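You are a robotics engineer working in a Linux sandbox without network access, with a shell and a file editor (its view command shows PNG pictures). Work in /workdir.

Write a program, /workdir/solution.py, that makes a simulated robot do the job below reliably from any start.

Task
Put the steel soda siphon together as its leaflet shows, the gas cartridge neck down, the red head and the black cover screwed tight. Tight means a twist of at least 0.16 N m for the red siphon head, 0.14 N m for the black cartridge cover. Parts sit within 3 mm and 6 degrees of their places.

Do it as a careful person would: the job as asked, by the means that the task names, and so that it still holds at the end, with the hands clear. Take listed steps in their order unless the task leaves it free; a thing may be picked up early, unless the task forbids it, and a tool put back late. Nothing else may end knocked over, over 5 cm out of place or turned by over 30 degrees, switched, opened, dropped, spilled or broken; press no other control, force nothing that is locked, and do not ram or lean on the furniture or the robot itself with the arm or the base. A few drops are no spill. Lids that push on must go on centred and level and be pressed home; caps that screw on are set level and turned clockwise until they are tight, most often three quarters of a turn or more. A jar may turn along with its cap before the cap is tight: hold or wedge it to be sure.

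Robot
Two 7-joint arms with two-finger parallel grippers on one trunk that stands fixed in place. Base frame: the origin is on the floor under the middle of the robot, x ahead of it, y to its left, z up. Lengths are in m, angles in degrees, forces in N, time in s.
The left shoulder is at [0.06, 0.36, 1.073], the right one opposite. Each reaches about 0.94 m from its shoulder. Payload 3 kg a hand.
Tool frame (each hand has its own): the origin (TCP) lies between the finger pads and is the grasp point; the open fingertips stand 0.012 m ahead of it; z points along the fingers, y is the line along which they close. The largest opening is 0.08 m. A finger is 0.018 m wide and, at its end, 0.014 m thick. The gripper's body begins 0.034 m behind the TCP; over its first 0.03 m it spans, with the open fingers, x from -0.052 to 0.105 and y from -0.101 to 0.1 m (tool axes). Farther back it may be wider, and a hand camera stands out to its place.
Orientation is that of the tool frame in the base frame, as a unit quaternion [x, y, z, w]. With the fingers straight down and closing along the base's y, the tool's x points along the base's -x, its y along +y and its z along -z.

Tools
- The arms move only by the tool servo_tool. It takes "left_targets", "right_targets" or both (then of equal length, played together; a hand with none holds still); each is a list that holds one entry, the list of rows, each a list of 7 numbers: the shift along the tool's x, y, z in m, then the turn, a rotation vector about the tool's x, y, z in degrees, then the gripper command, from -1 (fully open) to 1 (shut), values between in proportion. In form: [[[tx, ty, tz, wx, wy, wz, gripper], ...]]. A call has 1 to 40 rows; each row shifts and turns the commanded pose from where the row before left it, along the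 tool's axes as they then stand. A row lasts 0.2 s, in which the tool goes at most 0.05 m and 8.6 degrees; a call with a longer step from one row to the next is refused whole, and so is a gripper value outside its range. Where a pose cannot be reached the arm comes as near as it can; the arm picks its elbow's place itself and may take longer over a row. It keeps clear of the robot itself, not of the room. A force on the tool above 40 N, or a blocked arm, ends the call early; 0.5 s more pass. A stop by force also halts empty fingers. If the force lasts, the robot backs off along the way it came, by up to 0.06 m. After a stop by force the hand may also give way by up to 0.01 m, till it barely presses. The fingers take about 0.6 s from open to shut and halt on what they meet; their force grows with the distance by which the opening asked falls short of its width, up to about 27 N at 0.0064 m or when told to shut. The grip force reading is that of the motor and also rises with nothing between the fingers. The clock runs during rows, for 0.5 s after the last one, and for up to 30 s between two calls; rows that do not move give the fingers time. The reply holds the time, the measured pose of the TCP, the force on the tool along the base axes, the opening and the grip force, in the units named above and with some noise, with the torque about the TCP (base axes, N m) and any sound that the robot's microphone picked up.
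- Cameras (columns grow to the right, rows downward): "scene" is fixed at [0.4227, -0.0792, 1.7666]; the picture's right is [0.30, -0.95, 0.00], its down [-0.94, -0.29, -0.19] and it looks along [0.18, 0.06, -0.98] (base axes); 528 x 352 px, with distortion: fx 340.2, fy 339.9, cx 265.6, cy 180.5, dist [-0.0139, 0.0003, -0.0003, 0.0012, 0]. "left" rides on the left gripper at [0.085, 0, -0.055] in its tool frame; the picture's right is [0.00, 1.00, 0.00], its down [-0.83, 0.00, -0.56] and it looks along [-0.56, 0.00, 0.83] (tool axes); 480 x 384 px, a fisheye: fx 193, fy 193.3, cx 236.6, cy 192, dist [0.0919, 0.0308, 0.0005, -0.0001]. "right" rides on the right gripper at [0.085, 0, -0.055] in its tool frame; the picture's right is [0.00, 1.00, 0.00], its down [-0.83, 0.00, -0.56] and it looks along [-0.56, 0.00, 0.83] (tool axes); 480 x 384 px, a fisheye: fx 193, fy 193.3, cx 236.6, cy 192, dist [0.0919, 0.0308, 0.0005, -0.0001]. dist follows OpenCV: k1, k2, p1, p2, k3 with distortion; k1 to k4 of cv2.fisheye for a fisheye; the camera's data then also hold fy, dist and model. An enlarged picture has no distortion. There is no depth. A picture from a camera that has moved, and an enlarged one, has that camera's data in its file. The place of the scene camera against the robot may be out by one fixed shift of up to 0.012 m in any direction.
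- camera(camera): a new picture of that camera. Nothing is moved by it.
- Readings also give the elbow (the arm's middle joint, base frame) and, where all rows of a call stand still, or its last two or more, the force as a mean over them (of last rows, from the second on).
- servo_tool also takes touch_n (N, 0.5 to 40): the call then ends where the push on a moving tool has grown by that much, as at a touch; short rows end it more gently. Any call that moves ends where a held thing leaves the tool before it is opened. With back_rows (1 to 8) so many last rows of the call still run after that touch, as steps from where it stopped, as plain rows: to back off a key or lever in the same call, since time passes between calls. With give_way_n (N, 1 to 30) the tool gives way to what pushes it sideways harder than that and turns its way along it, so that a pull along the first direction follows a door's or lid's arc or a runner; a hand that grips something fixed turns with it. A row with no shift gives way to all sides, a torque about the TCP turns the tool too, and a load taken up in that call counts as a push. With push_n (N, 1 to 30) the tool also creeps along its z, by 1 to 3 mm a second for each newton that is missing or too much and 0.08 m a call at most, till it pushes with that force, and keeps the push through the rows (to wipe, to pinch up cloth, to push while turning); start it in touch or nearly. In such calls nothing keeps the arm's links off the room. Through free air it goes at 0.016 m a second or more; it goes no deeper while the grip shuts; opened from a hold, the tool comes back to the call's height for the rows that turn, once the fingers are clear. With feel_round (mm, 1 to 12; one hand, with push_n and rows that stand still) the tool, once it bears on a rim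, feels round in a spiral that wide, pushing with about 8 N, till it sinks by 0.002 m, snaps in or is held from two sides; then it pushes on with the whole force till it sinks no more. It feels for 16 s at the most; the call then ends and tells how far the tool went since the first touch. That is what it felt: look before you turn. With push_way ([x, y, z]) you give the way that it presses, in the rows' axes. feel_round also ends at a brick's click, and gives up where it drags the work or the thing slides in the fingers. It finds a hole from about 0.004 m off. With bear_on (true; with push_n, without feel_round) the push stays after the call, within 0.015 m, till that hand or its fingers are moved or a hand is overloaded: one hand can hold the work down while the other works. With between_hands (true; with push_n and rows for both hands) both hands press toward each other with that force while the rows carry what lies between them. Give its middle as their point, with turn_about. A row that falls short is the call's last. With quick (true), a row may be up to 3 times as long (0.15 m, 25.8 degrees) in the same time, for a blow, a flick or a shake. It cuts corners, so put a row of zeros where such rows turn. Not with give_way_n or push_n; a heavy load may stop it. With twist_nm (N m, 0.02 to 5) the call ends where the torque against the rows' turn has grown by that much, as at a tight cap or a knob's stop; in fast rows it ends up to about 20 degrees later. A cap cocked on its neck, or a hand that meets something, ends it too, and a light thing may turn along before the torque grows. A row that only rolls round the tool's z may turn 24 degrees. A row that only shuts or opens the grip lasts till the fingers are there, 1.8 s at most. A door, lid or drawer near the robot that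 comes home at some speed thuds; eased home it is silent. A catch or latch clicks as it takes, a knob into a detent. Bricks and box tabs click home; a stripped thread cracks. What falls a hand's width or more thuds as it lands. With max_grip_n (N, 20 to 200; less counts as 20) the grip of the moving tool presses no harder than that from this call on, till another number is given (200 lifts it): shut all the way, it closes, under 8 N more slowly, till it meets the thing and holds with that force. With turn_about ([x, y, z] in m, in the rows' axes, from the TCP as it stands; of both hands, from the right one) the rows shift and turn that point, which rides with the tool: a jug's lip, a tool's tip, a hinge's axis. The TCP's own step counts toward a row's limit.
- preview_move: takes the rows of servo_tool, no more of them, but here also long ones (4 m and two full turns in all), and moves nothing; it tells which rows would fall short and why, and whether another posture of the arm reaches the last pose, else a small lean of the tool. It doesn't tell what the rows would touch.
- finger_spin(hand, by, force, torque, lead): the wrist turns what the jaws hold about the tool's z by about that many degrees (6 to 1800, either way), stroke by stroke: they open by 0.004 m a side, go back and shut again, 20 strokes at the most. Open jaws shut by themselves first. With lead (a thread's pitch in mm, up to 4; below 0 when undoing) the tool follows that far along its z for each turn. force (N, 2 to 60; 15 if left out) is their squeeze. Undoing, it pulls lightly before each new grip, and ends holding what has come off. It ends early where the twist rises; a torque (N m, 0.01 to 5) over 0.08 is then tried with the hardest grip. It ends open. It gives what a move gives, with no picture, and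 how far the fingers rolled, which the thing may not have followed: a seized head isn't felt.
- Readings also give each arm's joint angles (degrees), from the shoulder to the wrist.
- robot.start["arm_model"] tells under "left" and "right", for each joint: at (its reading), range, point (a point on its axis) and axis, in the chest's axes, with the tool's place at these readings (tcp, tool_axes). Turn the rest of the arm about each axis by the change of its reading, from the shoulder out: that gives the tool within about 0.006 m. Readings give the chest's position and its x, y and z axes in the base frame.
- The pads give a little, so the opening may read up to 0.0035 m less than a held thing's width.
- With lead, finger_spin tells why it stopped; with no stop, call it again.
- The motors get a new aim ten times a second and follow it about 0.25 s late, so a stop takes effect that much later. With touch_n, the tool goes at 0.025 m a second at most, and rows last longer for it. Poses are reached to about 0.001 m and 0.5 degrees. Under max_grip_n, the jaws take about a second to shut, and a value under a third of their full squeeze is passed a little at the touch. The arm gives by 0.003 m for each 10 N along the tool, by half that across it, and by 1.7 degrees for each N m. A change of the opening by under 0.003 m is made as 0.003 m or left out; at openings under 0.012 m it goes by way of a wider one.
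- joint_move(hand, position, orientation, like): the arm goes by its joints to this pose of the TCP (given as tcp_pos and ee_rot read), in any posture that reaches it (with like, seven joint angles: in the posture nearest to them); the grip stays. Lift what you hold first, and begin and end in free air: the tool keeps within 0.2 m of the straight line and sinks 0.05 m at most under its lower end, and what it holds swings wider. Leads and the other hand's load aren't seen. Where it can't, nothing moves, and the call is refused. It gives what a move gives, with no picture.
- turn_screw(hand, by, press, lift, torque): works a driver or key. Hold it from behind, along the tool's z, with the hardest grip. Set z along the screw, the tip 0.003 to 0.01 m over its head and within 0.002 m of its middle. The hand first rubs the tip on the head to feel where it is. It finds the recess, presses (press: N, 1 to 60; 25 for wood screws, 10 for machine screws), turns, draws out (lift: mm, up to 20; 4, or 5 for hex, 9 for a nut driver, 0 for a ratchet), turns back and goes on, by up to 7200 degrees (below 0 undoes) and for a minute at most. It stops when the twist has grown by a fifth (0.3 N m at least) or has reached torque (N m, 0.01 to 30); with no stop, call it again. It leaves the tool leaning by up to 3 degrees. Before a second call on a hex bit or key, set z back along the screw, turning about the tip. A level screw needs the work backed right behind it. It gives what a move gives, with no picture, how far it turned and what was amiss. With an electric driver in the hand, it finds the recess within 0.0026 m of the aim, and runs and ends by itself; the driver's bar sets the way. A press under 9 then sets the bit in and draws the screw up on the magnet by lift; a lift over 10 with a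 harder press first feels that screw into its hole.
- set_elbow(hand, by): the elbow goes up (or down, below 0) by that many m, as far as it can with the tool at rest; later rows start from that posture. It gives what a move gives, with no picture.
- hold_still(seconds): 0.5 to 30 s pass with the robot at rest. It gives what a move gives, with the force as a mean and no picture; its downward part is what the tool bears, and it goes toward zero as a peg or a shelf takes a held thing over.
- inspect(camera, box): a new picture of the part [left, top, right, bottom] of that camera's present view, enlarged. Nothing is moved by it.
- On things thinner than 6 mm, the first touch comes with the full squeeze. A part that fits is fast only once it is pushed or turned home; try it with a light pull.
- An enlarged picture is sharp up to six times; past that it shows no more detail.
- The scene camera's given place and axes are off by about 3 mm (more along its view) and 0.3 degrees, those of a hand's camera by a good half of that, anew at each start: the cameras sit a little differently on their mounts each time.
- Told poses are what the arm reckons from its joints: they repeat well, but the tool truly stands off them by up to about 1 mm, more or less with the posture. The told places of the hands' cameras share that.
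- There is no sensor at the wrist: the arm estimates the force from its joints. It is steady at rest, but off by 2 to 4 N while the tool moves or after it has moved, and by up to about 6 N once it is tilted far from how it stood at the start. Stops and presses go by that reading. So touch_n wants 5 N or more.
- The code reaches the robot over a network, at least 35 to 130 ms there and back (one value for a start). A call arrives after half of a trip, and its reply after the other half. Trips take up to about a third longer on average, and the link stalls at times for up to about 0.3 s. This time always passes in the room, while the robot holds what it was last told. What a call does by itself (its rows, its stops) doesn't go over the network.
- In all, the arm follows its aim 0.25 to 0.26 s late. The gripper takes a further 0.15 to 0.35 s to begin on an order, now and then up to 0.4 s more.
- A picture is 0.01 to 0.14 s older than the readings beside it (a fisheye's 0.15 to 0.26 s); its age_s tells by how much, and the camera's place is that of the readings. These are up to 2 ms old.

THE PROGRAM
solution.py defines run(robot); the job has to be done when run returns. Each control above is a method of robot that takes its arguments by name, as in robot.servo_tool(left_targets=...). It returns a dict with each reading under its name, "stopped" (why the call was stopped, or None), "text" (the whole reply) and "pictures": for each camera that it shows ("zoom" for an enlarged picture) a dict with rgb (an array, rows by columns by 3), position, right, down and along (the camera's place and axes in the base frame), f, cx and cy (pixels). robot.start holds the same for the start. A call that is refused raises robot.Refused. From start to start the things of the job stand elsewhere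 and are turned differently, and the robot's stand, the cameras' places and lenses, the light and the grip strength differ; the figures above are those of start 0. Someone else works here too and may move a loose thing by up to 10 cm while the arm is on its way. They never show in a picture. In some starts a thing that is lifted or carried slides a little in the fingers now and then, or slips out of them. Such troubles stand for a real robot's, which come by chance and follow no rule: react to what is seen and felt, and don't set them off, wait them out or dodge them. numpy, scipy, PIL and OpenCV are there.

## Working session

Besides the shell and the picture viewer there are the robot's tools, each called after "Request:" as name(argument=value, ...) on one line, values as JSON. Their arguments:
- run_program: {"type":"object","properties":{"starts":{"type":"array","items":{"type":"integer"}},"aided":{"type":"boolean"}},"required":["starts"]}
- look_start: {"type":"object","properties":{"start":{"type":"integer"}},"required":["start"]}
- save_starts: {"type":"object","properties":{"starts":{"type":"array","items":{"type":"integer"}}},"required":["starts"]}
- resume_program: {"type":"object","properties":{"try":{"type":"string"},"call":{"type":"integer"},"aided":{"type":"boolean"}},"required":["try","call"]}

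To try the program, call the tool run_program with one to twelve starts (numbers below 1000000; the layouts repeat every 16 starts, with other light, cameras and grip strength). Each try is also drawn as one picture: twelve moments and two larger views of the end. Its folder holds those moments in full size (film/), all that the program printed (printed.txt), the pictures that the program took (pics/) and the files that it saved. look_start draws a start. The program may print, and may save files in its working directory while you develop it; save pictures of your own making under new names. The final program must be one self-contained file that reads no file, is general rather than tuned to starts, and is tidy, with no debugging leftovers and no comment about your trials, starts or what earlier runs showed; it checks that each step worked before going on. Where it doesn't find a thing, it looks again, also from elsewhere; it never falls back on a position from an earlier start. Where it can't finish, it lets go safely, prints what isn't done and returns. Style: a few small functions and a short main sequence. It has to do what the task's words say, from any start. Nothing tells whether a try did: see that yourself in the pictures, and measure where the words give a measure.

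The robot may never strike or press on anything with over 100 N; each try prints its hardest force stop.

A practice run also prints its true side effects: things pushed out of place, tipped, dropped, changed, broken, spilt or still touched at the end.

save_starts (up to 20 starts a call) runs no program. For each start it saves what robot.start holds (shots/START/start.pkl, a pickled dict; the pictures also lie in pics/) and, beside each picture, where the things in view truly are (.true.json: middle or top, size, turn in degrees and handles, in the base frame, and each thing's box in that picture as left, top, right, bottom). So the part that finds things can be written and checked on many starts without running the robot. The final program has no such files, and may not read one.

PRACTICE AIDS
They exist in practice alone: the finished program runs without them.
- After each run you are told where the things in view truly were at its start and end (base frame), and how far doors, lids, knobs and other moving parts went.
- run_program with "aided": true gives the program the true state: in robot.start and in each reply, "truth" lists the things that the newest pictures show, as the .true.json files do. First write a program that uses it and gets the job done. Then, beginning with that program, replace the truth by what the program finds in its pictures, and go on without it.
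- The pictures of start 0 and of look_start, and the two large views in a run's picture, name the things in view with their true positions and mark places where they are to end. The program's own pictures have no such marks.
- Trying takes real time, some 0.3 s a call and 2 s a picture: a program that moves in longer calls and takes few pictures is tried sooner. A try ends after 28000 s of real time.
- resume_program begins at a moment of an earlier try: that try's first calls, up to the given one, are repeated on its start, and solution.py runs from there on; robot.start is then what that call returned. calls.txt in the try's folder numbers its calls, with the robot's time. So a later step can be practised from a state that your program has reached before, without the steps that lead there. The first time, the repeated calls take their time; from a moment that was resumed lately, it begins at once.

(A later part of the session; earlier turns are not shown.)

```bash
cd /workdir && cat src/d_arm.py src/e_move.py
```

```text
# ---------------------------------------------------------------- collisions and reach

def clearances(room, spheres):
    """For each set of spheres (x, y, z, r), the least gap to each thing in the room; wide gaps only roughly."""
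    centres = spheres[..., :3].mean(-2)
    reach = (np.linalg.norm(spheres[..., :3] - centres[..., None, :], axis=-1) + spheres[..., 3]).max(-1)
    gaps = np.stack([block.distance(centres) - reach for block in room])
    for block, gap in zip(room, gaps):
        near = spheres[gap < 0.04]
        gap[gap < 0.04] = (block.distance(near[..., :3]) - near[..., 3]).min(-1)
    return np.moveaxis(gaps, 0, -1)


def crowding(room, spheres):
    """A cost for each set of spheres that grows as they near the room's things, without end where they touch."""
    gaps = clearances(room, spheres)
    return np.where(gaps > 0, np.exp(-np.maximum(gaps, 0) / 0.01), np.inf).sum(-1)


def carried(pose, spheres):
    centres = apply(pose, spheres[:, :3])
    return np.concatenate([centres, np.broadcast_to(spheres[:, 3:], centres[..., :1].shape)], -1)


def fill(low, high, radius, margin=0.0):
    """Spheres that fill a box given in mm."""
    ticks = [np.linspace(a + radius, b - radius, int((b - a) / (1.6 * radius) + 0.8)) for a, b in zip(low, high)]
    return np.array([[*p, radius + margin] for p in itertools.product(*ticks)]) / 1000


PALM = np.vstack([fill((-22, -103, -112), (22, 103, -34), 13, 3),
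                  fill((-52, -17, -84), (-28, 17, -44), 10, 4),
                  fill((72, -19, -86), (112, 19, -47), 13, 4),
                  fill((22, -12, -100), (80, 12, -68), 12, 4),
                  fill((-30, -100, -160), (30, 100, -105), 27, 4)])
FINGER = np.vstack([fill((-9, 0, -5), (9, 15, 12.5), 3.6), fill((-11, 10, -34), (11, 27, -5), 7)])


def hand_spheres(gap, held=None):
    finger = FINGER + [0, gap / 2, 0, 0]
    load = [carried(held.pose, held.part.spheres())] if held else []
    return np.vstack([PALM, finger, finger * [1, -1, 1, 1], *load])


class Chain:
    """The kinematics of one arm, for many postures at once."""
    REST = np.array([25, 15, 0, 100, 0, 70, -45])
    SEEDS = np.array([[25, 20, 0, 90, roll, 70, spin] for roll in (0, 100, -100) for spin in (-150, -45, 60)], float)

    def __init__(self, model, chest):
        self.at, self.axes = np.array(model["at"]), unit(np.array(model["axis"]))
        self.points = np.array(model["point"]) + chest
        self.low, self.high = np.array(model["range"]).T
        self.tool = frame(model["tcp"] + chest, *np.array(model["tool_axes"])[[2, 0]])
        self.inward = -np.sign(self.points[0, 1])

    def links(self, q):
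        """The joints' points and axes and the tool's pose for each row of joint angles."""
        pose, points, axes = np.tile(np.eye(4), (len(q), 1, 1)), [], []
        for point, axis, turned in zip(self.points, self.axes, np.radians(q - self.at).T[..., None, None]):
            skew = np.cross(np.eye(3), axis)
            points.append(pose[:, :3, :3] @ point + pose[:, :3, 3])
            axes.append(pose[:, :3, :3] @ axis)
            pose[:, :3, :3] = pose[:, :3, :3] @ (np.eye(3) + np.sin(turned) * skew + (1 - np.cos(turned)) * skew @ skew)
            pose[:, :3, 3] = points[-1] - pose[:, :3, :3] @ point
        return np.stack(points, 1), np.stack(axes, 1), pose @ self.tool

    def spheres(self, q):
        """Spheres round the elbow, the forearm and the wrist."""
        points, axes, tool = self.links(q)
        wrist, side = points[:, 5], self.inward * axes[:, 5]
        back = axes[:, 4] * np.sign(np.sum(axes[:, 4] * (points[:, 3] - wrist), 1, keepdims=True))
        spheres = [(wrist + b * back + s * side, r) for b, s, r in (
            (0, 0, .06), (0, .075, .062), (.06, .085, .048), (.12, .08, .048), (.18, .04, .068), (.25, 0, .072), (.32, 0, .075))]
        spheres += [(tool[:, :3, 3] - z * tool[:, :3, 2], .054) for z in (.145, .19, .25)]
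        spheres += [((wrist + tool[:, :3, 3] - .19 * tool[:, :3, 2]) / 2, .06), (points[:, 3], .11)]
        return np.stack([np.column_stack([c, np.full(len(q), r)]) for c, r in spheres], 1)

    def solve(self, goals, q, rounds, ease=0.0):
        """Joint angles near q for the goal poses, and which of them are reached."""
        for left in range(rounds, -1, -1):
            points, axes, tool = self.links(q)
            twist = Rotation.from_matrix(goals[:, :3, :3] @ np.swapaxes(tool[:, :3, :3], 1, 2)).as_rotvec()
            miss = np.hstack([goals[:, :3, 3] - tool[:, :3, 3], 0.25 * twist])[..., None]
            if not left:
                return q, np.linalg.norm(miss, axis=(1, 2)) < 0.001
            moves = np.concatenate([np.cross(axes, tool[:, None, :3, 3] - points), 0.25 * axes], 2)
            jacobian = np.swapaxes(moves, 1, 2)
            away = np.exp((self.low - q) / 15) - np.exp((q - self.high) / 15) + (self.REST - q) / 400
            drift = ease * (left > 5) * away[..., None]
            step = drift + moves @ np.linalg.solve(jacobian @ moves + 3e-4 * np.eye(6), miss - jacobian @ drift)
            step = np.degrees(step[..., 0])
            q = np.clip(q + step / np.maximum(1, np.abs(step).max(1, keepdims=True) / 25), self.low + 5, self.high - 5)

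    def strain(self, q):
        """How near postures come to a joint's end, a stretched arm or a straight wrist."""
        ends = np.exp((self.low - q) / 10) + np.exp((q - self.high) / 10)
        return (3 * ends.sum(-1) + 2 * np.exp((27 - q[..., 3]) / 10) + 2 * np.exp(-(q[..., 5] / 18) ** 2)
                + 0.2 * np.mean(((q - self.REST) / 60) ** 2, -1))

    def follow(self, ways, hand, room, seeds=SEEDS):
        """For each way (a row of tool poses): the best joint angles along it, and their cost."""
        cost = np.zeros(len(ways))
        for k in np.argsort(ways[0, :, 2, 3]):
            cost[cost < np.inf] = np.maximum(cost[cost < np.inf], crowding(room, carried(ways[cost < np.inf, k], hand)))
        which = np.repeat(np.flatnonzero(cost < np.inf), len(seeds))
        best, paths = np.full(len(ways), np.inf), np.zeros((*ways.shape[:2], 7))
        if len(which):
            q, good = self.solve(ways[which, 0], np.resize(seeds, (len(which), 7)), 30, 0.4)
            which, path = which[good], q[good, None]
        for k in range(1, ways.shape[1]):
            if len(which):
                q, good = self.solve(ways[which, k], path[:, -1], 6)
                good &= np.abs(q - path[:, -1]).max(1) < 35
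                which, path = which[good], np.concatenate([path, q[:, None]], 1)[good]
        if len(which):
            more = crowding(room, self.spheres(path.reshape(-1, 7))).reshape(path.shape[:2]) + self.strain(path)
            for way, total, angles in zip(which, cost[which] + more.max(1), path):
                if total < best[way]:
                    best[way], paths[way] = total, angles
        return paths, best

    def route(self, start, goal, hand, room):
        """Postures to pass from start to goal, joined by clear straight lines in joint space."""
        def gaps(q):
            return clearances(room, np.concatenate([carried(self.links(q)[2], hand), self.spheres(q)], 1))

        def clear(a, b):
            q = np.linspace(a, b, int(np.abs(a - b).max() / 2.5) + 3)
            wanted = np.minimum(at_ends, 0) - 0.003 + 0.0005 * np.abs(q[:, None] - ends).max(2, keepdims=True)
            return (gaps(q) > np.minimum(wanted.min(1), 0.02)).all()

        def raised(q, by):
            pose = self.links(q[None])[2]
            return self.solve(shift(by * (UP + 0.4 * unit(self.points[0] - pose[0, :3, 3]))) @ pose, q[None], 12)[0][0]

        ends = np.array([start, goal])
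        at_ends = gaps(ends)
        for up, down in sorted(itertools.product((0, 0.06, 0.12, 0.2, 0.3), repeat=2), key=sum):
            a, b = raised(start, up), raised(goal, down)
            for via in ([a, b], [a, raised((a + b) / 2, 0.15), b], [a, np.append(self.REST[:6] - [0, 35, 0, 0, 0, 0], b[6]), b]):
                stops = [start, *via, goal]
                if all(map(clear, stops, stops[1:])):
                    return [q for p, q in zip(stops, stops[1:]) if np.abs(p - q).max() > 0.5]
        raise Trouble("no clear way for the arm")


# ---------------------------------------------------------------- one arm

class Arm:
    """One arm with its hand and camera."""

    def __init__(self, robot, name):
        self.robot, self.name = robot, name
        self.chain = Chain(robot.start["arm_model"][name], np.array(robot.start["chest position"]))
        self.lens = View(robot.start["pictures"][name])
        self.grip, self.held, self.offset = -1.0, None, np.zeros(3)   # held: a thing in the tool's frame
        self.other = None
        self.read(robot.start)
        rest = frame((0.42, -0.44 * self.chain.inward, 1.14), -UP, -X)
        self.rest = self.chain.solve(rest[None], self.q[None], 30, 0.4)[0][0]

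    def read(self, reply):
        self.pose = shift(reply[self.name + "_tcp_pos"])
        self.pose[:3, :3] = Rotation.from_quat(reply[self.name + "_ee_rot"]).as_matrix()
        self.q = np.array(reply[self.name + "_joint angles"])
        self.gap, self.stopped = reply[self.name + "_finger_gap"], reply["stopped"]
        self.reply = reply
        return reply

    def away_from(self, q):
        return np.abs(self.chain.links(q[None])[2][0] - self.pose).max() > 0.03

    def spheres(self):
        return hand_spheres(self.gap, self.held)

    def blocks(self, q):
        """This arm in posture q, as an obstacle to the other."""
        hand = Block(self.chain.links(q[None])[2][0] @ shift(0, 0, -0.06), (0, 0, 0.075), 0.115)
        return [hand] + [Block(shift(s[:3]), (0, 0, s[3]), s[3]) for s in self.chain.spheres(q[None])[0]]

    def servo(self, rows, **options):
        rows = [[*map(float, row), self.grip] for row in rows]
        for first in range(0, len(rows), 40):
            reply = self.read(self.robot.servo_tool(**{self.name + "_targets": [rows[first:first + 40]]}, **options))
            if self.stopped:
                break
        return reply

    def move(self, *goals, speed=0.1, **options):
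        """Goes through the goal poses in straight lines."""
        rows = []
        for start, goal in zip((self.pose, *goals), goals):
            step = inverse(start) @ goal
            twist = Rotation.from_matrix(step[:3, :3]).as_rotvec(degrees=True)
            n = int(max(np.linalg.norm(step[:3, 3]) / (0.2 * speed), np.linalg.norm(twist) / 7)) + 1
            rows += [[*step[:3, 3] @ turn(twist, k / n)[:3, :3] / n, *twist / n] for k in range(n)]
        self.servo(rows, **options)
        if self.stopped and not options:
            raise Trouble(self.stopped)

    def jaws(self, gap, **options):
        self.grip = float(np.clip(1 - gap / 0.04, -1, 1))
        self.servo([[0] * 6], **options)

    def travel(self, q, room):
        """Goes by the joints to the posture q, round everything in the room."""
        stops = [self.q, *self.chain.route(self.q, q, self.spheres(), room)]
        for a, b in zip(stops, stops[1:]):
            legs = np.linspace(a, b, int(np.abs(b - a).max() / 60) + 2)
            for start, end in zip(legs, legs[1:]):
                poses = self.chain.links(np.linspace(start, end, 13)[1:])[2]
                try:
                    self.read(self.robot.joint_move(
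                        hand=self.name, position=poses[-1, :3, 3].tolist(), like=end.tolist(),
                        orientation=Rotation.from_matrix(poses[-1, :3, :3]).as_quat().tolist()))
                except self.robot.Refused:
                    print("REFUSED", start.round(), end.round(), poses[-1, :3, 3])  #DEV
                    self.move(*poses)
                if self.stopped:
                    raise Trouble(self.stopped)

    def look(self, points, margin=0.012):
        """An enlarged picture of the points and what is near them."""
        self.read(self.robot.hold_still(seconds=0.5))
        near = points[:, None] + margin * np.vstack([np.eye(3), -np.eye(3)])
        pixels = self.lens.project(apply(self.lens.tool @ inverse(self.pose), near.reshape(-1, 3)))
        middle = np.clip((pixels.min(0) + pixels.max(0)) / 2, 30, (450, 354))
        half = np.clip(np.ptp(pixels, axis=0).max() / 2, 25, 125)
        box = np.clip([middle - half, middle + half], 0, (480, 384)).astype(int).ravel().tolist()
        return View(self.robot.inspect(camera=self.name, box=box)["pictures"]["zoom"], self.offset, self.gap)

    def load(self, tool):
        return [Thing(self.held.part, tool @ self.held.pose)] if self.held else []

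    def aligned(self, goal):
        """The tool pose nearest to the present one that has the held part's axis and lower end at the goal."""
        now = self.pose @ self.held.pose
        return frame(goal[:3, 3], goal[:3, 2], now[:3, 0]) @ inverse(self.held.pose)

    def push(self, force):
        self.servo([[0] * 6] * 8, push_n=force)

    def spare_turn(self):
        """How far the wrist may still turn, clockwise and anticlockwise."""
        return np.array(self.reply[self.name + " joints allow a turn about the tool's z of"], float)

    def calibrate(self):
        """Finds how the camera sits on the hand from a picture of the open fingers."""
        view = self.look(apply(self.pose, Fingers().edges(None, None)[0]), 0.005)
        view.shade = []
        (fingers,), support = fit(view, [Thing(Fingers(), view.tool)], view.tool, (2, 2, 2, 0.01, 0.01, 0.01))
        self.offset -= (inverse(view.tool) @ fingers.pose)[:3, 3]
        print("calibrated", self.name, self.offset * 1000, round(support, 2))  #DEV
```

```bash
cd /workdir && cat src/h_job.py
```

```text
# ---------------------------------------------------------------- the job

Lookout = namedtuple("Lookout", "arm q view")


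class Job:
    """The robot's work: looking, moving and the steps of the leaflet."""

    def __init__(self, robot):
        self.robot = robot
        self.arms = left, right = Arm(robot, "left"), Arm(robot, "right")
        left.other, right.other = right, left
        self.world = World(self.arms)
        self.surveys = 0

    # moving about

    def rise(self, arm):
        high = lifted(arm.pose, arm.spheres(), self.world.ceiling())
        if high[2, 3] - arm.pose[2, 3] > 0.01:
            arm.move(high, speed=0.08)

    def travel(self, arm, q):
        """Takes the arm up and over everything on the table to the posture q."""
        self.rise(arm)
        layer = Block(shift(0.9, 0, 0), (0.44, 0.6, self.world.ceiling() - 0.01))
        arm.travel(q, [layer, self.world.clutter, *arm.other.blocks(arm.other.q)])

    def park(self, arm):
        if arm.away_from(arm.rest):
            self.travel(arm, arm.rest)

    def approach(self, visit):
        """Brings the open hand to where it looks at the thing."""
        self.park(visit.arm.other)
        self.travel(visit.arm, visit.path[0])
        visit.arm.jaws(opening(visit.held.part))
        visit.arm.move(visit.way[2], speed=0.08)
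        return visit.arm

    # looking

    def lookout(self, arm, x, y):
        eye, aim = np.array([x, 0.03 - y * arm.chain.inward, 1.14]), (0.71, 0.03 - 0.05 * arm.chain.inward, TABLE)
        poses = frame(eye, aim - eye) @ spins(20) @ turn(Y, 14) @ shift(-CAMERA[:3, 3])
        poses = lifted(poses, arm.spheres(), self.world.ceiling() + 0.02)
        paths, costs = arm.chain.follow(poses[:, None], arm.spheres(), [TOP, self.world.clutter, *arm.other.blocks(arm.other.q)])
        if costs.min() < np.inf:
            self.travel(arm, paths[costs.argmin(), 0])
        if not arm.held:
            arm.jaws(0.08)
        arm.read(self.robot.hold_still(seconds=0.5))
        return Lookout(arm, arm.q, View(self.robot.camera(camera=arm.name)["pictures"][arm.name], arm.offset, arm.gap))

    def peer(self, lookouts, points, known):
        """An enlarged picture of the points from the one of these lookouts where least is in the way."""
        arm, q, _ = min(lookouts, key=lambda at: at.view.hidden(points, known).mean() + 0.15 * at.arm.away_from(at.q))
        if arm.away_from(q):
            self.travel(arm, q)
        return arm.look(points, 0.02)

    def find(self, survey, lookouts, part, known):
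        """The first of the survey's candidates that enlarged pictures bear out."""
        for thing in survey.candidates(part):
            if part is HOLDER:
                return thing.pose
            views = [self.peer(lookouts[k::2], outline([thing]), known) for k in (0, 1)]
            pose, support = settle(views, self.world.group(*thing), 5, known)
            print("  find", part.name, round(survey.score, 2), round(support, 2))  #DEV
            if support > 0.5:
                return pose

    def survey(self):
        """Finds the flask, the holder and all loose parts; each time from other lookouts."""
        world, held = self.world, [arm.held.part for arm in self.arms if arm.held]
        arms = sorted(self.arms, key=lambda arm: abs(arm.pose[1, 3]))
        aside = (0.2, 0.25, 0.18)[self.surveys % 3]
        lookouts = [self.lookout(arm, x, aside) for x in (0.56, 0.86)[::(-1) ** self.surveys] for arm in arms]
        self.surveys += 1
        survey, places, known = Survey([at.view for at in lookouts]), {}, []
        for part in (HOLDER, SLEEVE, TUBE, FLASK, HEAD, COVER, VALVE, GASKET, CARTRIDGE):
            if part not in world.mounted + held:
                if (pose := self.find(survey, lookouts, part, known)) is None:
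                    raise Trouble(f"the {part.name} is not to be seen")
                places[part] = pose
                known += world.group(part, pose)
                survey.strike(known if FLASK in places else [])
        world.places, world.clutter = places, Clutter(survey)
        surveyed(self, survey)  #DEV

    def see_load(self, arm):
        """Looks how the part sits in the hand."""
        view = arm.look(outline(arm.load(arm.pose)), 0.008)
        for slack in (1, 2.5):
            (seen,), support = fit(view, arm.load(view.tool), view.tool, (2.5 * slack, 0.4, 2.5 * slack, 1, 4 * slack, 1))
            if support > 0.4:
                arm.held = Thing(seen.part, inverse(view.tool) @ seen.pose)
                return
        raise Trouble(f"the {arm.held.part.name} does not sit in the hand as it should")

    def summit(self):
        """The siphon as it stands, and its uppermost stretch."""
        siphon = self.world.group(FLASK, self.world.places[FLASK])
        top = outline(siphon)[:, 2].max() - TABLE
        return siphon, rod(top - 0.035, top, 0.018)._replace(pose=siphon[0].pose @ shift(0, 0, top - 0.0175))

    def vantage(self, arm):
        """The nearest pose from which the camera looks past its load at the top of the siphon."""
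        siphon, summit = self.summit()
        rim = apply(summit.pose, 0.012 * spins(20)[:, :3, 0] + 0.0185 * UP)
        steps = np.array(list(itertools.product(*[np.arange(-0.12, 0.121, 0.03)] * 2, (0, 0.03, 0.06))))
        poses = np.array([shift(step) @ arm.pose for step in steps])
        costs = arm.chain.follow(poses[:, None], arm.spheres(), self.world.room(arm, self.world.things()), arm.q[None])[1]
        for k in np.flatnonzero(costs < np.inf):
            view = View(arm.lens.lens, arm.offset, arm.gap, poses[k])
            ray = summit.pose[:3, 3] - view.eye
            costs[k] = (0.1 * costs[k] + 3 * view.hidden(np.vstack([rim, summit.corners()]), arm.load(poses[k])).mean()
                        + np.linalg.norm(steps[k]) + 4 * (ray @ ray) / max(-ray[2], 0.001) + (angle(ray, view.pose[:3, 2]) / 60) ** 4)
        print("  vantage", steps[costs.argmin()], round(costs.min(), 2))  #DEV
        return poses[costs.argmin()]

    def see_siphon(self, arm):
        """Looks where the siphon stands, in this arm's own reckoning."""
        siphon, summit = self.summit()
        view = arm.look(summit.corners(), 0.01)
        seen, support = fit(view, siphon, summit.pose, (4, 4, 0.7, 0.01, 0.01, 0.01), arm.load(view.tool))
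        if support < 0.35:
            raise Trouble("the siphon is not where it was")
        self.world.places[FLASK] = shift(*(arm.pose @ inverse(view.tool) @ seen[0].pose)[:2, 3], TABLE)

    # taking and setting down

    def grip(self, arm, part):
        arm.jaws(part.width - 0.0017 if part is GASKET else 0)   # the rubber has to stay round
        print("  gap", arm.gap, arm.reply[arm.name + "_gripper_force"])  #DEV
        if not -0.005 < arm.gap - part.width < 0.003:
            raise Trouble(f"the fingers did not close on the {part.name}")

    def reach(self, arm, pose):
        """Feels its way from the look to a grasp pose."""
        arm.move(pose @ shift(0, 0, -0.035), pose, speed=0.025, touch_n=8)
        if np.linalg.norm(arm.pose[:3, 3] - pose[:3, 3]) > 0.004:
            raise Trouble("the fingers met something on the way")

    def take(self, visit):
        """Goes to a resting thing, looks at it closely and grips it."""
        arm, part, pose = self.approach(visit), visit.held.part, visit.way[3]
        if part in self.world.mounted or part is FLASK:
            before = self.world.places[FLASK]
            self.see_siphon(arm)
            pose = shift((self.world.places[FLASK] - before)[:3, 3]) @ pose
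        elif part is not HOLDER:
            thing = Thing(part, self.world.places[part])
            view = arm.look(outline([thing]))
            seen, support = settle([view], [thing], 4, self.world.things(part))
            if support < 0.45 or seen[:3, 2] @ thing.pose[:3, 2] < 0:
                raise Trouble(f"the {part.name} is not where it was")
            pose = shift(arm.pose[:3, 3] - view.tool[:3, 3]) @ seen @ inverse(thing.pose) @ pose
        self.reach(arm, pose)
        self.grip(arm, part)
        return arm

    def pick(self, visit):
        arm = self.take(visit)
        arm.held = visit.held
        del self.world.places[arm.held.part]
        arm.move(shift(0.02 * UP) @ arm.pose, speed=0.04)
        self.rise(arm)
        self.see_load(arm)
        return arm

    def lower(self, arm, pose):
        """Feels its way down to just below the pose; returns how far above it the hand has stopped."""
        start = arm.pose[2, 3] - pose[2, 3]
        for height in np.linspace(start, -0.004, int(start / 0.06) + 2)[1:]:
            arm.move(shift(height * UP) @ pose, speed=0.02, touch_n=7)
            if arm.stopped:
                break
        return arm.pose[2, 3] - pose[2, 3]

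    def release(self, arm, part):
        arm.jaws(opening(part))
        arm.held = None
        arm.move(arm.pose @ shift(0, 0, -BACK), speed=0.05)

    def put_down(self, arm):
        """Lays the held part on the table, if it can where it is easily taken up again."""
        part, options = arm.held.part, []
        for rest in self.world.rests(part):
            if visit := cheapest(self.world.visits([arm], [(0, arm.held)], Thing(part, shift(0.002 * UP) @ rest.pose), self.world.things())):
                onward = self.world.direct(rest)
                options.append((visit.cost + (onward.cost if onward else 20), visit, rest))
        if not options:
            raise Trouble(f"no room to lay the {part.name} down")
        cost, visit, rest = cheapest(options)
        print("  put down", middle(rest), rest.pose[:3, 2], round(cost, 2))  #DEV
        self.travel(arm, visit.path[-1])
        arm.move(shift(0.025 * UP) @ visit.way[3], speed=0.06)
        self.see_load(arm)
        self.lower(arm, arm.aligned(rest.pose))
        self.release(arm, part)
        self.world.places[part] = rest.pose

    def shove(self, mover):
        """Carries the flask or the holder low over the table to a better place, if there is one."""
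        plan = self.world.carry(mover, [part for part in ORDER if part in self.world.places])
        if plan:
            visit, step, lift = plan
            print("shove", mover.name, visit.arm.name, step, lift, round(visit.cost, 2))  #DEV
            arm = self.take(visit)
            start = arm.pose
            arm.move(shift(lift * UP) @ start, speed=0.03)
            arm.move(shift(step + lift * UP) @ start, speed=0.05)
            self.lower(arm, shift(step) @ start)
            self.world.places[mover] = shift(step) @ self.world.places[mover]
            self.release(arm, visit.held.part)
        return plan

    def fetch(self, part):
        """Takes the part in a grasp in which it can be mounted; for that it may have to move things about first."""
        world = self.world
        for _ in range(4):
            thing = Thing(part, world.places[part])
            if visit := world.direct(thing):
                print("fetch", part.name, visit.arm.name, "lean", round(-np.degrees(np.arctan2(visit.held.pose[0, 2], -visit.held.pose[2, 2]))), round(visit.cost, 2))  #DEV
                return self.pick(visit)
            if picks := world.picks(thing):
                print("aside", part.name, picks[0].arm.name, round(picks[0].cost, 2))  #DEV
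                self.put_down(self.pick(picks[0]))
            elif not (self.shove(HOLDER) or self.shove(FLASK)):
                break
        raise Trouble(f"no way to take the {part.name}")

    # the leaflet's steps

    def place(self, arm):
        """Sets the held part on the siphon."""
        part, world = arm.held.part, self.world
        if not (mountable(arm.held) and (visit := world.delivery(arm, arm.held))):
            self.put_down(arm)
            raise Trouble(f"the {part.name} has to be taken afresh")
        self.park(arm.other)
        self.travel(arm, visit.path[-1])
        arm.move(self.vantage(arm), speed=0.08)
        self.see_siphon(arm)
        above = self.summit()[1].corners()[:, 2].max() - TABLE - part.seat + 0.012
        hover = arm.aligned(shift(above * UP) @ world.seat(part).pose)
        arm.move(shift(*hover[:2, 3] - arm.pose[:2, 3], 0) @ arm.pose, hover, speed=0.06)
        self.see_load(arm)
        pose = arm.aligned(world.seat(part).pose)
        arm.move(shift((above - 0.005) * UP) @ pose, speed=0.02)
        high = self.lower(arm, pose)
        print("  set at", round(high * 1000, 1), (arm.pose - pose)[:2, 3] * 1000, bool(arm.stopped))  #DEV
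        if high > part.play + 0.002:
            raise Trouble(f"the {part.name} does not go in")
        self.release(arm, part)
        world.mounted.append(part)
        return max(high, 0)

    def over(self, part, high):
        """Brings a hand straight over the part on the siphon and looks at it; returns the arm and the part's pose."""
        seat = self.world.seat(part)
        thing = Thing(part, shift(high * UP) @ seat.pose)
        visits = self.world.visits(self.arms, [(0, grasp(part, 0))], thing, self.world.things(part))
        if not visits:
            raise Trouble(f"the {part.name} is out of reach")
        arm = self.approach(min(visits, key=lambda v: v.cost + np.abs(v.path[0] - v.arm.q).max() / 150))
        view = arm.look(apply(thing.pose, np.outer([max(part.length - 0.04, 0), part.length], UP)), part.radius + 0.006)
        (seen,), support = fit(view, [thing], shift(middle(thing)), (2.5, 2.5, 2.5, 0.7, 0.7, 0.01), self.world.things(part))
        if support < 0.3:
            raise Trouble(f"the {part.name} is not where it was set")
        top = apply(arm.pose @ inverse(view.tool) @ seen.pose, np.array([[0, 0, part.length]]))[0]
        self.world.places[FLASK] = shift(*top[:2], TABLE)
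        return arm, top[2] - part.length - seat.pose[2, 3]

    def plumb(self, arm, height):
        """The pose with the tool straight down over the siphon, at this height over the table."""
        return frame(self.world.places[FLASK][:3, 3] + height * UP, -UP, arm.pose[:3, 0])

    def screw(self, arm, part, high):
        """Turns the part clockwise stroke by stroke, pressing down so that the flask stays still, till it is tight."""
        hold = part.seat + part.floor + 0.0145
        stops = 0
        for _ in range(12):
            arm.servo([[0, 0, 0, 0, 0, -18]] * int(max(arm.spare_turn()[1] - 25, 18) / 18))
            self.reach(arm, self.plumb(arm, hold + high))
            self.grip(arm, part)
            arm.push(25)
            start, spare = arm.pose[2, 3], arm.spare_turn()[0]
            arm.servo([[0, 0, 0, 0, 0, 9]] * int(min(spare - 20, 290) / 9), push_n=25, twist_nm=0.28)
            sunk, turned = start - arm.pose[2, 3], spare - arm.spare_turn()[0]
            print("  stroke", round(turned), round(sunk * 1000, 1), arm.reply[arm.name + "_torque"][2], arm.stopped and arm.stopped[:90])  #DEV
            stops = stops + 1 if arm.stopped or sunk < 0.0005 * turned / 360 else 0
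            high -= sunk
            arm.push(1)
            arm.jaws(0.05)
            arm.move(self.plumb(arm, hold + high + 0.035), speed=0.05)
            if stops == 2:
                return
        raise Trouble(f"the {part.name} does not get tight")

    def press(self, arm, part, high):
        """Presses the part home with the fingertips, and feels whether it sits at its height."""
        home = self.plumb(arm, part.seat + part.length + 0.012)
        arm.move(shift((high + 0.015) * UP) @ home, speed=0.05)
        arm.jaws(part.span)
        self.lower(arm, home)
        for force in (15, 28, 30):
            arm.push(force)
            high = arm.pose[2, 3] - home[2, 3]
            print("  press", force, round(high * 1000, 1), arm.reply[arm.name + "_force"])  #DEV
            if force > 15 and high < 0.001:
                break
        arm.push(1)
        arm.move(shift(0.04 * UP) @ home, speed=0.05)
        if abs(high) > 0.0028:
            raise Trouble(f"the {part.name} sits {1000 * high:.0f} mm off its height")

    def mount(self, part):
        high = part.play / 2
        if part not in self.world.mounted:
            high = self.place(next((arm for arm in self.arms if arm.held), None) or self.fetch(part))
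            checkpoint(self, "set " + part.name)  #DEV
        arm, high = self.over(part, high)
        if part.tight:
            self.screw(arm, part, high)
        self.press(arm, part, 0 if part.tight else high)

    # trouble

    def steady(self, arm):
        """After a step that went wrong: sees what the hand still holds, and takes it clear."""
        arm.read(self.robot.hold_still(seconds=0.5))
        if arm.held and arm.gap < arm.held.part.width - 0.006:
            arm.held = None
        if not arm.held and arm.pose[2, 3] < self.world.ceiling() + 0.02:
            arm.jaws(min(arm.gap + 0.016, 0.08) if arm.grip > -1 else 0.08)
            arm.move(arm.pose @ shift(0, 0, -0.04), speed=0.04, touch_n=15)
        self.rise(arm)

    def persist(self, step, *arguments):
        """Does a step; where it goes wrong, looks over the table again and tries anew."""
        for attempt in range(2):
            try:
                if attempt:
                    for arm in self.arms:
                        self.steady(arm)
                    self.prepare()
                return step(*arguments)
            except Trouble as trouble:
                print("Trouble:", trouble)
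                last = trouble
        raise last

    def prepare(self):
        self.survey()
        if not any(arm.held for arm in self.arms) and len(self.world.places) > 2:
            self.shove(FLASK)
```

```bash
cd /workdir && cat src/c_see.py src/f_survey.py
```

```text
# ---------------------------------------------------------------- seeing

CAMERA = frame((0.085, 0, -0.055), (-0.562, 0, 0.827), Y)   # in the tool's frame


class View:
    """A picture of a hand's camera, which sits off its told place by offset; the fingers stood gap apart."""

    def __init__(self, picture, offset=(0, 0, 0), gap=None, tool=None):
        self.lens, self.rgb = picture, picture["rgb"].astype(np.float32)
        told = frame(picture["position"], np.array(picture["along"]), picture["right"]) @ inverse(CAMERA)
        self.tool = told if tool is None else tool
        self.pose = self.tool @ shift(offset) @ CAMERA
        self.eye = self.pose[:3, 3]
        self.shade = [] if gap is None else [Block(self.tool @ shift(0, 0, -0.073), (0.023, 0.104, 0.04))] + [
            Block(self.tool @ shift(0, side * (gap / 2 + y), z), half) for side in (1, -1)
            for y, z, half in ((0.007, 0.003, (0.0095, 0.0075, 0.009)), (0.025, -0.02, (0.011, 0.017, 0.015)))]

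    def project(self, points):
        x, y, z = np.moveaxis((points - self.eye) @ self.pose[:3, :3], -1, 0)
        if self.lens.get("model") == "fisheye":
            off = np.hypot(x, y) + 1e-9
            a = np.arctan2(off, z)
            scale = a * np.polyval([*self.lens["dist"][::-1], 1], a * a) / off
        else:
            scale = 1 / np.maximum(z, 1e-6)
        return np.stack([self.lens["cx"] + self.lens["f"] * scale * x,
                         self.lens["cy"] + self.lens.get("fy", self.lens["f"]) * scale * y], -1)

    def hidden(self, points, things):
        """Which points lie outside the picture, or behind the hand or one of the things."""
        pixels = self.project(points)
        out = ((pixels < 4) | (pixels > np.array(self.rgb.shape[1::-1]) - 5)).any(1)
        rays = self.eye - points
        near = points[:, None] + unit(rays)[:, None] * np.geomspace(0.0005, 0.2, 90)[:, None]
        for part, pose in things:
            out |= part.contains(apply(inverse(pose), near)).any(1)
        for block in self.shade:
            start, way = apply(inverse(block.pose), points), rays @ block.pose[:3, :3] + 1e-12
            ends = (np.multiply.outer([-1, 1], block.half)[:, None] - start) / way
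            out |= np.maximum(ends.min(0).max(1), 0) < np.minimum(ends.max(0).min(1), 1)
        return out


def sample(image, pixels):
    maps = pixels.astype(np.float32).reshape(len(pixels), -1, 2)
    return cv2.remap(image, maps, None, cv2.INTER_LINEAR).reshape(*pixels.shape[:-1], -1)


def edge_scan(view, thing, solids, pivot, reach):
    """Edge strength across each visible edge of the thing, and how a small move about the pivot shifts that edge."""
    part, pose = thing
    points, runs = part.edges(apply(inverse(pose), view.eye[None])[0], 0.0012)
    points, runs = apply(pose, points), runs @ pose[:3, :3].T
    seen = ~view.hidden(points, solids)
    points, runs = points[seen], runs[seen]
    if not seen.any():
        return np.zeros((0, 2 * SCAN + 1)), np.zeros((0, 6))
    pixels = view.project(points)
    along = unit(view.project(points + 1e-5 * runs) - pixels)
    across = along[:, ::-1] * [1, -1]
    step = max(0.6, max(reach / SCAN, 0.00007) * view.lens["f"] / np.linalg.norm(points[0] - view.eye))
    image = cv2.GaussianBlur(np.sqrt(view.rgb + 10), None, max(0.9, 0.7 * step))
    grid = (pixels[:, None, None] + across[:, None, None] * step * np.arange(-SCAN - 2, SCAN + 3)[:, None, None]
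            + along[:, None, None] * np.linspace(-3, 3, 5)[:, None])
    strips = sample(image, grid).mean(2)
    slope = np.linalg.norm(strips[:, 2:] - strips[:, :-2], axis=2) / min(step, 1.5)
    peaks = (slope[:, 1:-1] >= slope[:, :-2]) & (slope[:, 1:-1] > slope[:, 2:])
    peaks &= ((grid[:, 2:-2, 2] > 3) & (grid[:, 2:-2, 2] < np.array(view.rgb.shape[1::-1]) - 4)).all(-1)
    axes = pivot[:3, :3].T
    moves = [*axes[:, None], *np.cross(axes[:, None], points - pivot[:3, 3])]
    shifts = np.stack([np.sum((view.project(points + 1e-5 * m) - pixels) * across, 1) for m in moves], 1)
    return peaks * slope[:, 1:-1] ** 2 / (slope[:, 1:-1] ** 2 + EDGE ** 2), shifts / (1e-5 * step)


SCAN, EDGE = 36, 0.25


def fit(view, things, pivot, doubt, others=()):
    """Moves things as one about the pivot frame, by about doubt (mm and degrees), till their edges meet the picture's.

    Returns the things and the share of their edges that the picture bears out.
    """
    doubt = np.array(doubt) * np.repeat([0.001, np.pi / 180], 3)
    moved, rng = np.zeros(6), np.random.default_rng(0)
    offsets = np.arange(-SCAN, SCAN + 1.0)
    reach = 2.5 * doubt[:3].max() + doubt[3:].max() * things[0].part.length
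    for narrow, starts in ((1, 150), (0.4, 40), (0.12, 1), (0, 1)):
        scans = [edge_scan(view, thing, [*things, *others], pivot, narrow * reach) for thing in things]
        edges, shifts = (np.vstack(arrays) for arrays in zip(*scans))
        if len(edges) < 25:
            return things, 0.0
        shifts = shifts * doubt
        moves = rng.normal(size=(starts, 6)) * narrow * (np.arange(starts) > 0)[:, None]
        for blur in (5, 3, 2, 1.3)[2 * (starts == 1):]:
            kernel = np.exp(-0.5 * ((offsets[:, None] - offsets) / blur) ** 2)
            mass, moment = edges @ kernel, (edges * offsets) @ kernel
            for _ in range(5):
                at = np.arange(len(edges)), np.clip(moves @ shifts.T + SCAN + 0.5, 0, 2 * SCAN).astype(int)
                weight = np.minimum(mass[at], 1) / (4 * blur ** 2)
                normal = np.einsum("kn,ni,nj->kij", weight, shifts, shifts, optimize=True) + np.eye(6)
                pull = (weight * moment[at] / (mass[at] + 1e-9)) @ shifts - moved
                moves = np.linalg.solve(normal, pull[..., None])[..., 0]
        support = np.minimum(mass[at], 1).mean(1)
        best = np.argmax(support - 0.004 * np.sum((moves + moved) ** 2, 1))
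        moved += moves[best]
        step = moves[best] * doubt
        change = pivot @ shift(step[:3]) @ turn(step[3:], 180 / np.pi) @ inverse(pivot)
        things, pivot = [Thing(part, change @ pose) for part, pose in things], pivot @ shift(step[:3])
    return things, support[best]


# ---------------------------------------------------------------- finding things

CELL = 0.003
GRID = np.stack(np.meshgrid(np.arange(0.42, 1.12, CELL), np.arange(-0.45, 0.5, CELL), TABLE, indexing="ij"), -1)[:, :, 0]
TINTS = np.float32([[1 / 3, 1 / 3, 1 / 3], [0.895, -0.005, -0.89], [0.665, -1.115, 0.45]])
COLOURS = {   # the limits of brightness, warmth and redness, against those of the table
    "wood": ((-9, -0.1, -0.1), (0.6, 0.1, 0.1)),
    "orange": ((-0.5, 0.1, -0.1), (0.7, 0.45, 0.15)),
    "brass": ((-9, 0.27, -9), (9, 9, -0.06)),
    "red": ((-9, -9, 0.17), (9, 9, 9)),
    "blue": ((-9, -9, -9), (9, -0.65, 9)),
    "black": ((-9, -0.65, -0.15), (-0.1, -0.13, 0.15)),
    "steel": ((-0.2, -0.65, -0.15), (9, -0.13, 0.15)),
    "white": ((0.5, -0.65, -0.15), (9, -0.13, 0.15))}


def cells(points):
    return (points - GRID[0, 0])[..., :2] / CELL


def patches(mask, cells):
    """The mask without what is narrower than that many cells."""
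    return ndimage.binary_opening(mask, np.ones((cells, cells)))


class Survey:
    """What several wide pictures of the table show together."""

    def __init__(self, views):
        self.views, self.tints, self.valid, self.counts = views, [], [], {}
        for view in views:
            tints = np.log(cv2.GaussianBlur(view.rgb, None, 0.6) + 8) @ TINTS.T
            self.tints.append(tints - np.median(sample(tints, view.project(GRID[55:145, 100:215])), (0, 1)))
            rows, columns = np.indices(tints.shape[:2])
            self.valid.append(np.float32((rows < 238) & (np.hypot(rows - view.lens["cy"], columns - view.lens["cx"]) < 228)))
        wood = ndimage.gaussian_filter(self.share("wood", 0), 2)
        self.table = np.outer(*(np.maximum.accumulate((wood > 0.5).mean(axis) > 0.2) for axis in (1, 0)))
        covered = ndimage.binary_fill_holes(self.table & (wood < 0.4))
        self.leaflets = patches(covered & (GRID[..., 0] > 0.85), 21)
        self.free = self.table & ~self.leaflets & ~patches(covered, 35)

    def count(self, colour, height):
        """For each cell: how many pictures see this colour at that height over it, and how many see the place."""
        key = colour, round(height, 3)
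        if key not in self.counts:
            layers = [sample(np.dstack([(cv2.inRange(tints, *COLOURS[colour]) > 0) * valid, valid]), view.project(GRID + height * UP))
                      for view, tints, valid in zip(self.views, self.tints, self.valid)]
            self.counts[key] = np.moveaxis(sum(layers), 2, 0)
        return self.counts[key]

    def share(self, colour, height):
        coloured, seen = self.count(colour, height)
        return coloured / (seen + 0.5)

    def strike(self, things):
        """Leaves out of the pictures what is known already."""
        self.counts = {}
        for (view, valid), block in itertools.product(zip(self.views, self.valid), hull(things, 0.005)):
            cv2.fillConvexPoly(valid, cv2.convexHull(np.int32(view.project(block.corners()).round())), 0)

    def match(self, part, stance):
        """For each cell: how well the part's colours fill their places there, and end where they should."""
        around = np.dstack([*np.mgrid[-35:36, -35:36] * CELL, np.zeros((71, 71))])
        score = 0
        for colour, mark in part.marks:
            height = (stance @ mark.pose)[2, 3]
            away = mark.distance(apply(inverse(stance), around + height * UP))
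            inside, halo = away < 0.001, (away > 0.005) & (away < 0.014)
            score += cv2.filter2D(self.share(colour, height) ** 2, -1, inside / inside.sum() - 1.5 * halo / halo.sum())
        return score / len(part.marks) * (1.5 if stance[2, 3] > 0.05 else 1)

    def candidates(self, part):
        """The likeliest places of the part, best first."""
        stances = part.stances()
        scores = np.array([self.match(part, stance) for stance in stances])
        best = scores.max(0) * self.free
        for _ in range(4):
            cell = np.unravel_index(best.argmax(), best.shape)
            self.score = best[cell]  #DEV
            if best[cell] > 0.08:
                yield Thing(part, shift(GRID[cell]) @ stances[scores[(..., *cell)].argmax()])
            best[np.linalg.norm(GRID - GRID[cell], axis=2) < 0.03] = 0


class Clutter:
    """All else that stands on the table: low things, and the leaflets that lean back behind them."""

    def __init__(self, survey):
        wood, seen = survey.count("wood", 0.003)
        self.low = patches(survey.table & (ndimage.gaussian_filter(wood - 0.45 * seen, 1) < -0.2), 4)
        self.table = survey.table
        self.heights = np.maximum(0.036 * self.low, np.minimum(2.2 * CELL * survey.leaflets.cumsum(0), 0.28))
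        self.gaps = ndimage.distance_transform_edt(np.arange(0.002, 0.4, 2 * CELL) > self.heights[::2, ::2, None], 2 * CELL)

    def distance(self, points):
        at = np.moveaxis((points - GRID[0, 0]) / (2 * CELL), -1, 0)
        return ndimage.map_coordinates(self.gaps, at, order=1, mode="nearest")


def settle(views, things, doubt, others):
    """Fits resting things to the views, a lying one either end first; returns its pose and the best view's support."""
    pivot, lying = shift(middle(things[0])), not upright(things[0].pose)
    ends = [[Thing(part, pivot @ spin @ inverse(pivot) @ pose) for part, pose in things] for spin in spins(180)[:1 + lying]]
    fits = [[fit(view, end, pivot, (doubt, doubt, 1, 0.5, 0.5, 1.5 * doubt * lying), others) for view in views] for end in ends]
    seen, support = max(max(fits, key=lambda end: sum(f[1] for f in end)), key=lambda f: f[1])
    moved = inverse(pivot) @ seen[0].pose @ inverse(things[0].pose) @ pivot
    return pivot @ frame(moved[:3, 3] * [1, 1, 0], UP, moved[:3, 0]) @ inverse(pivot) @ things[0].pose, support
```

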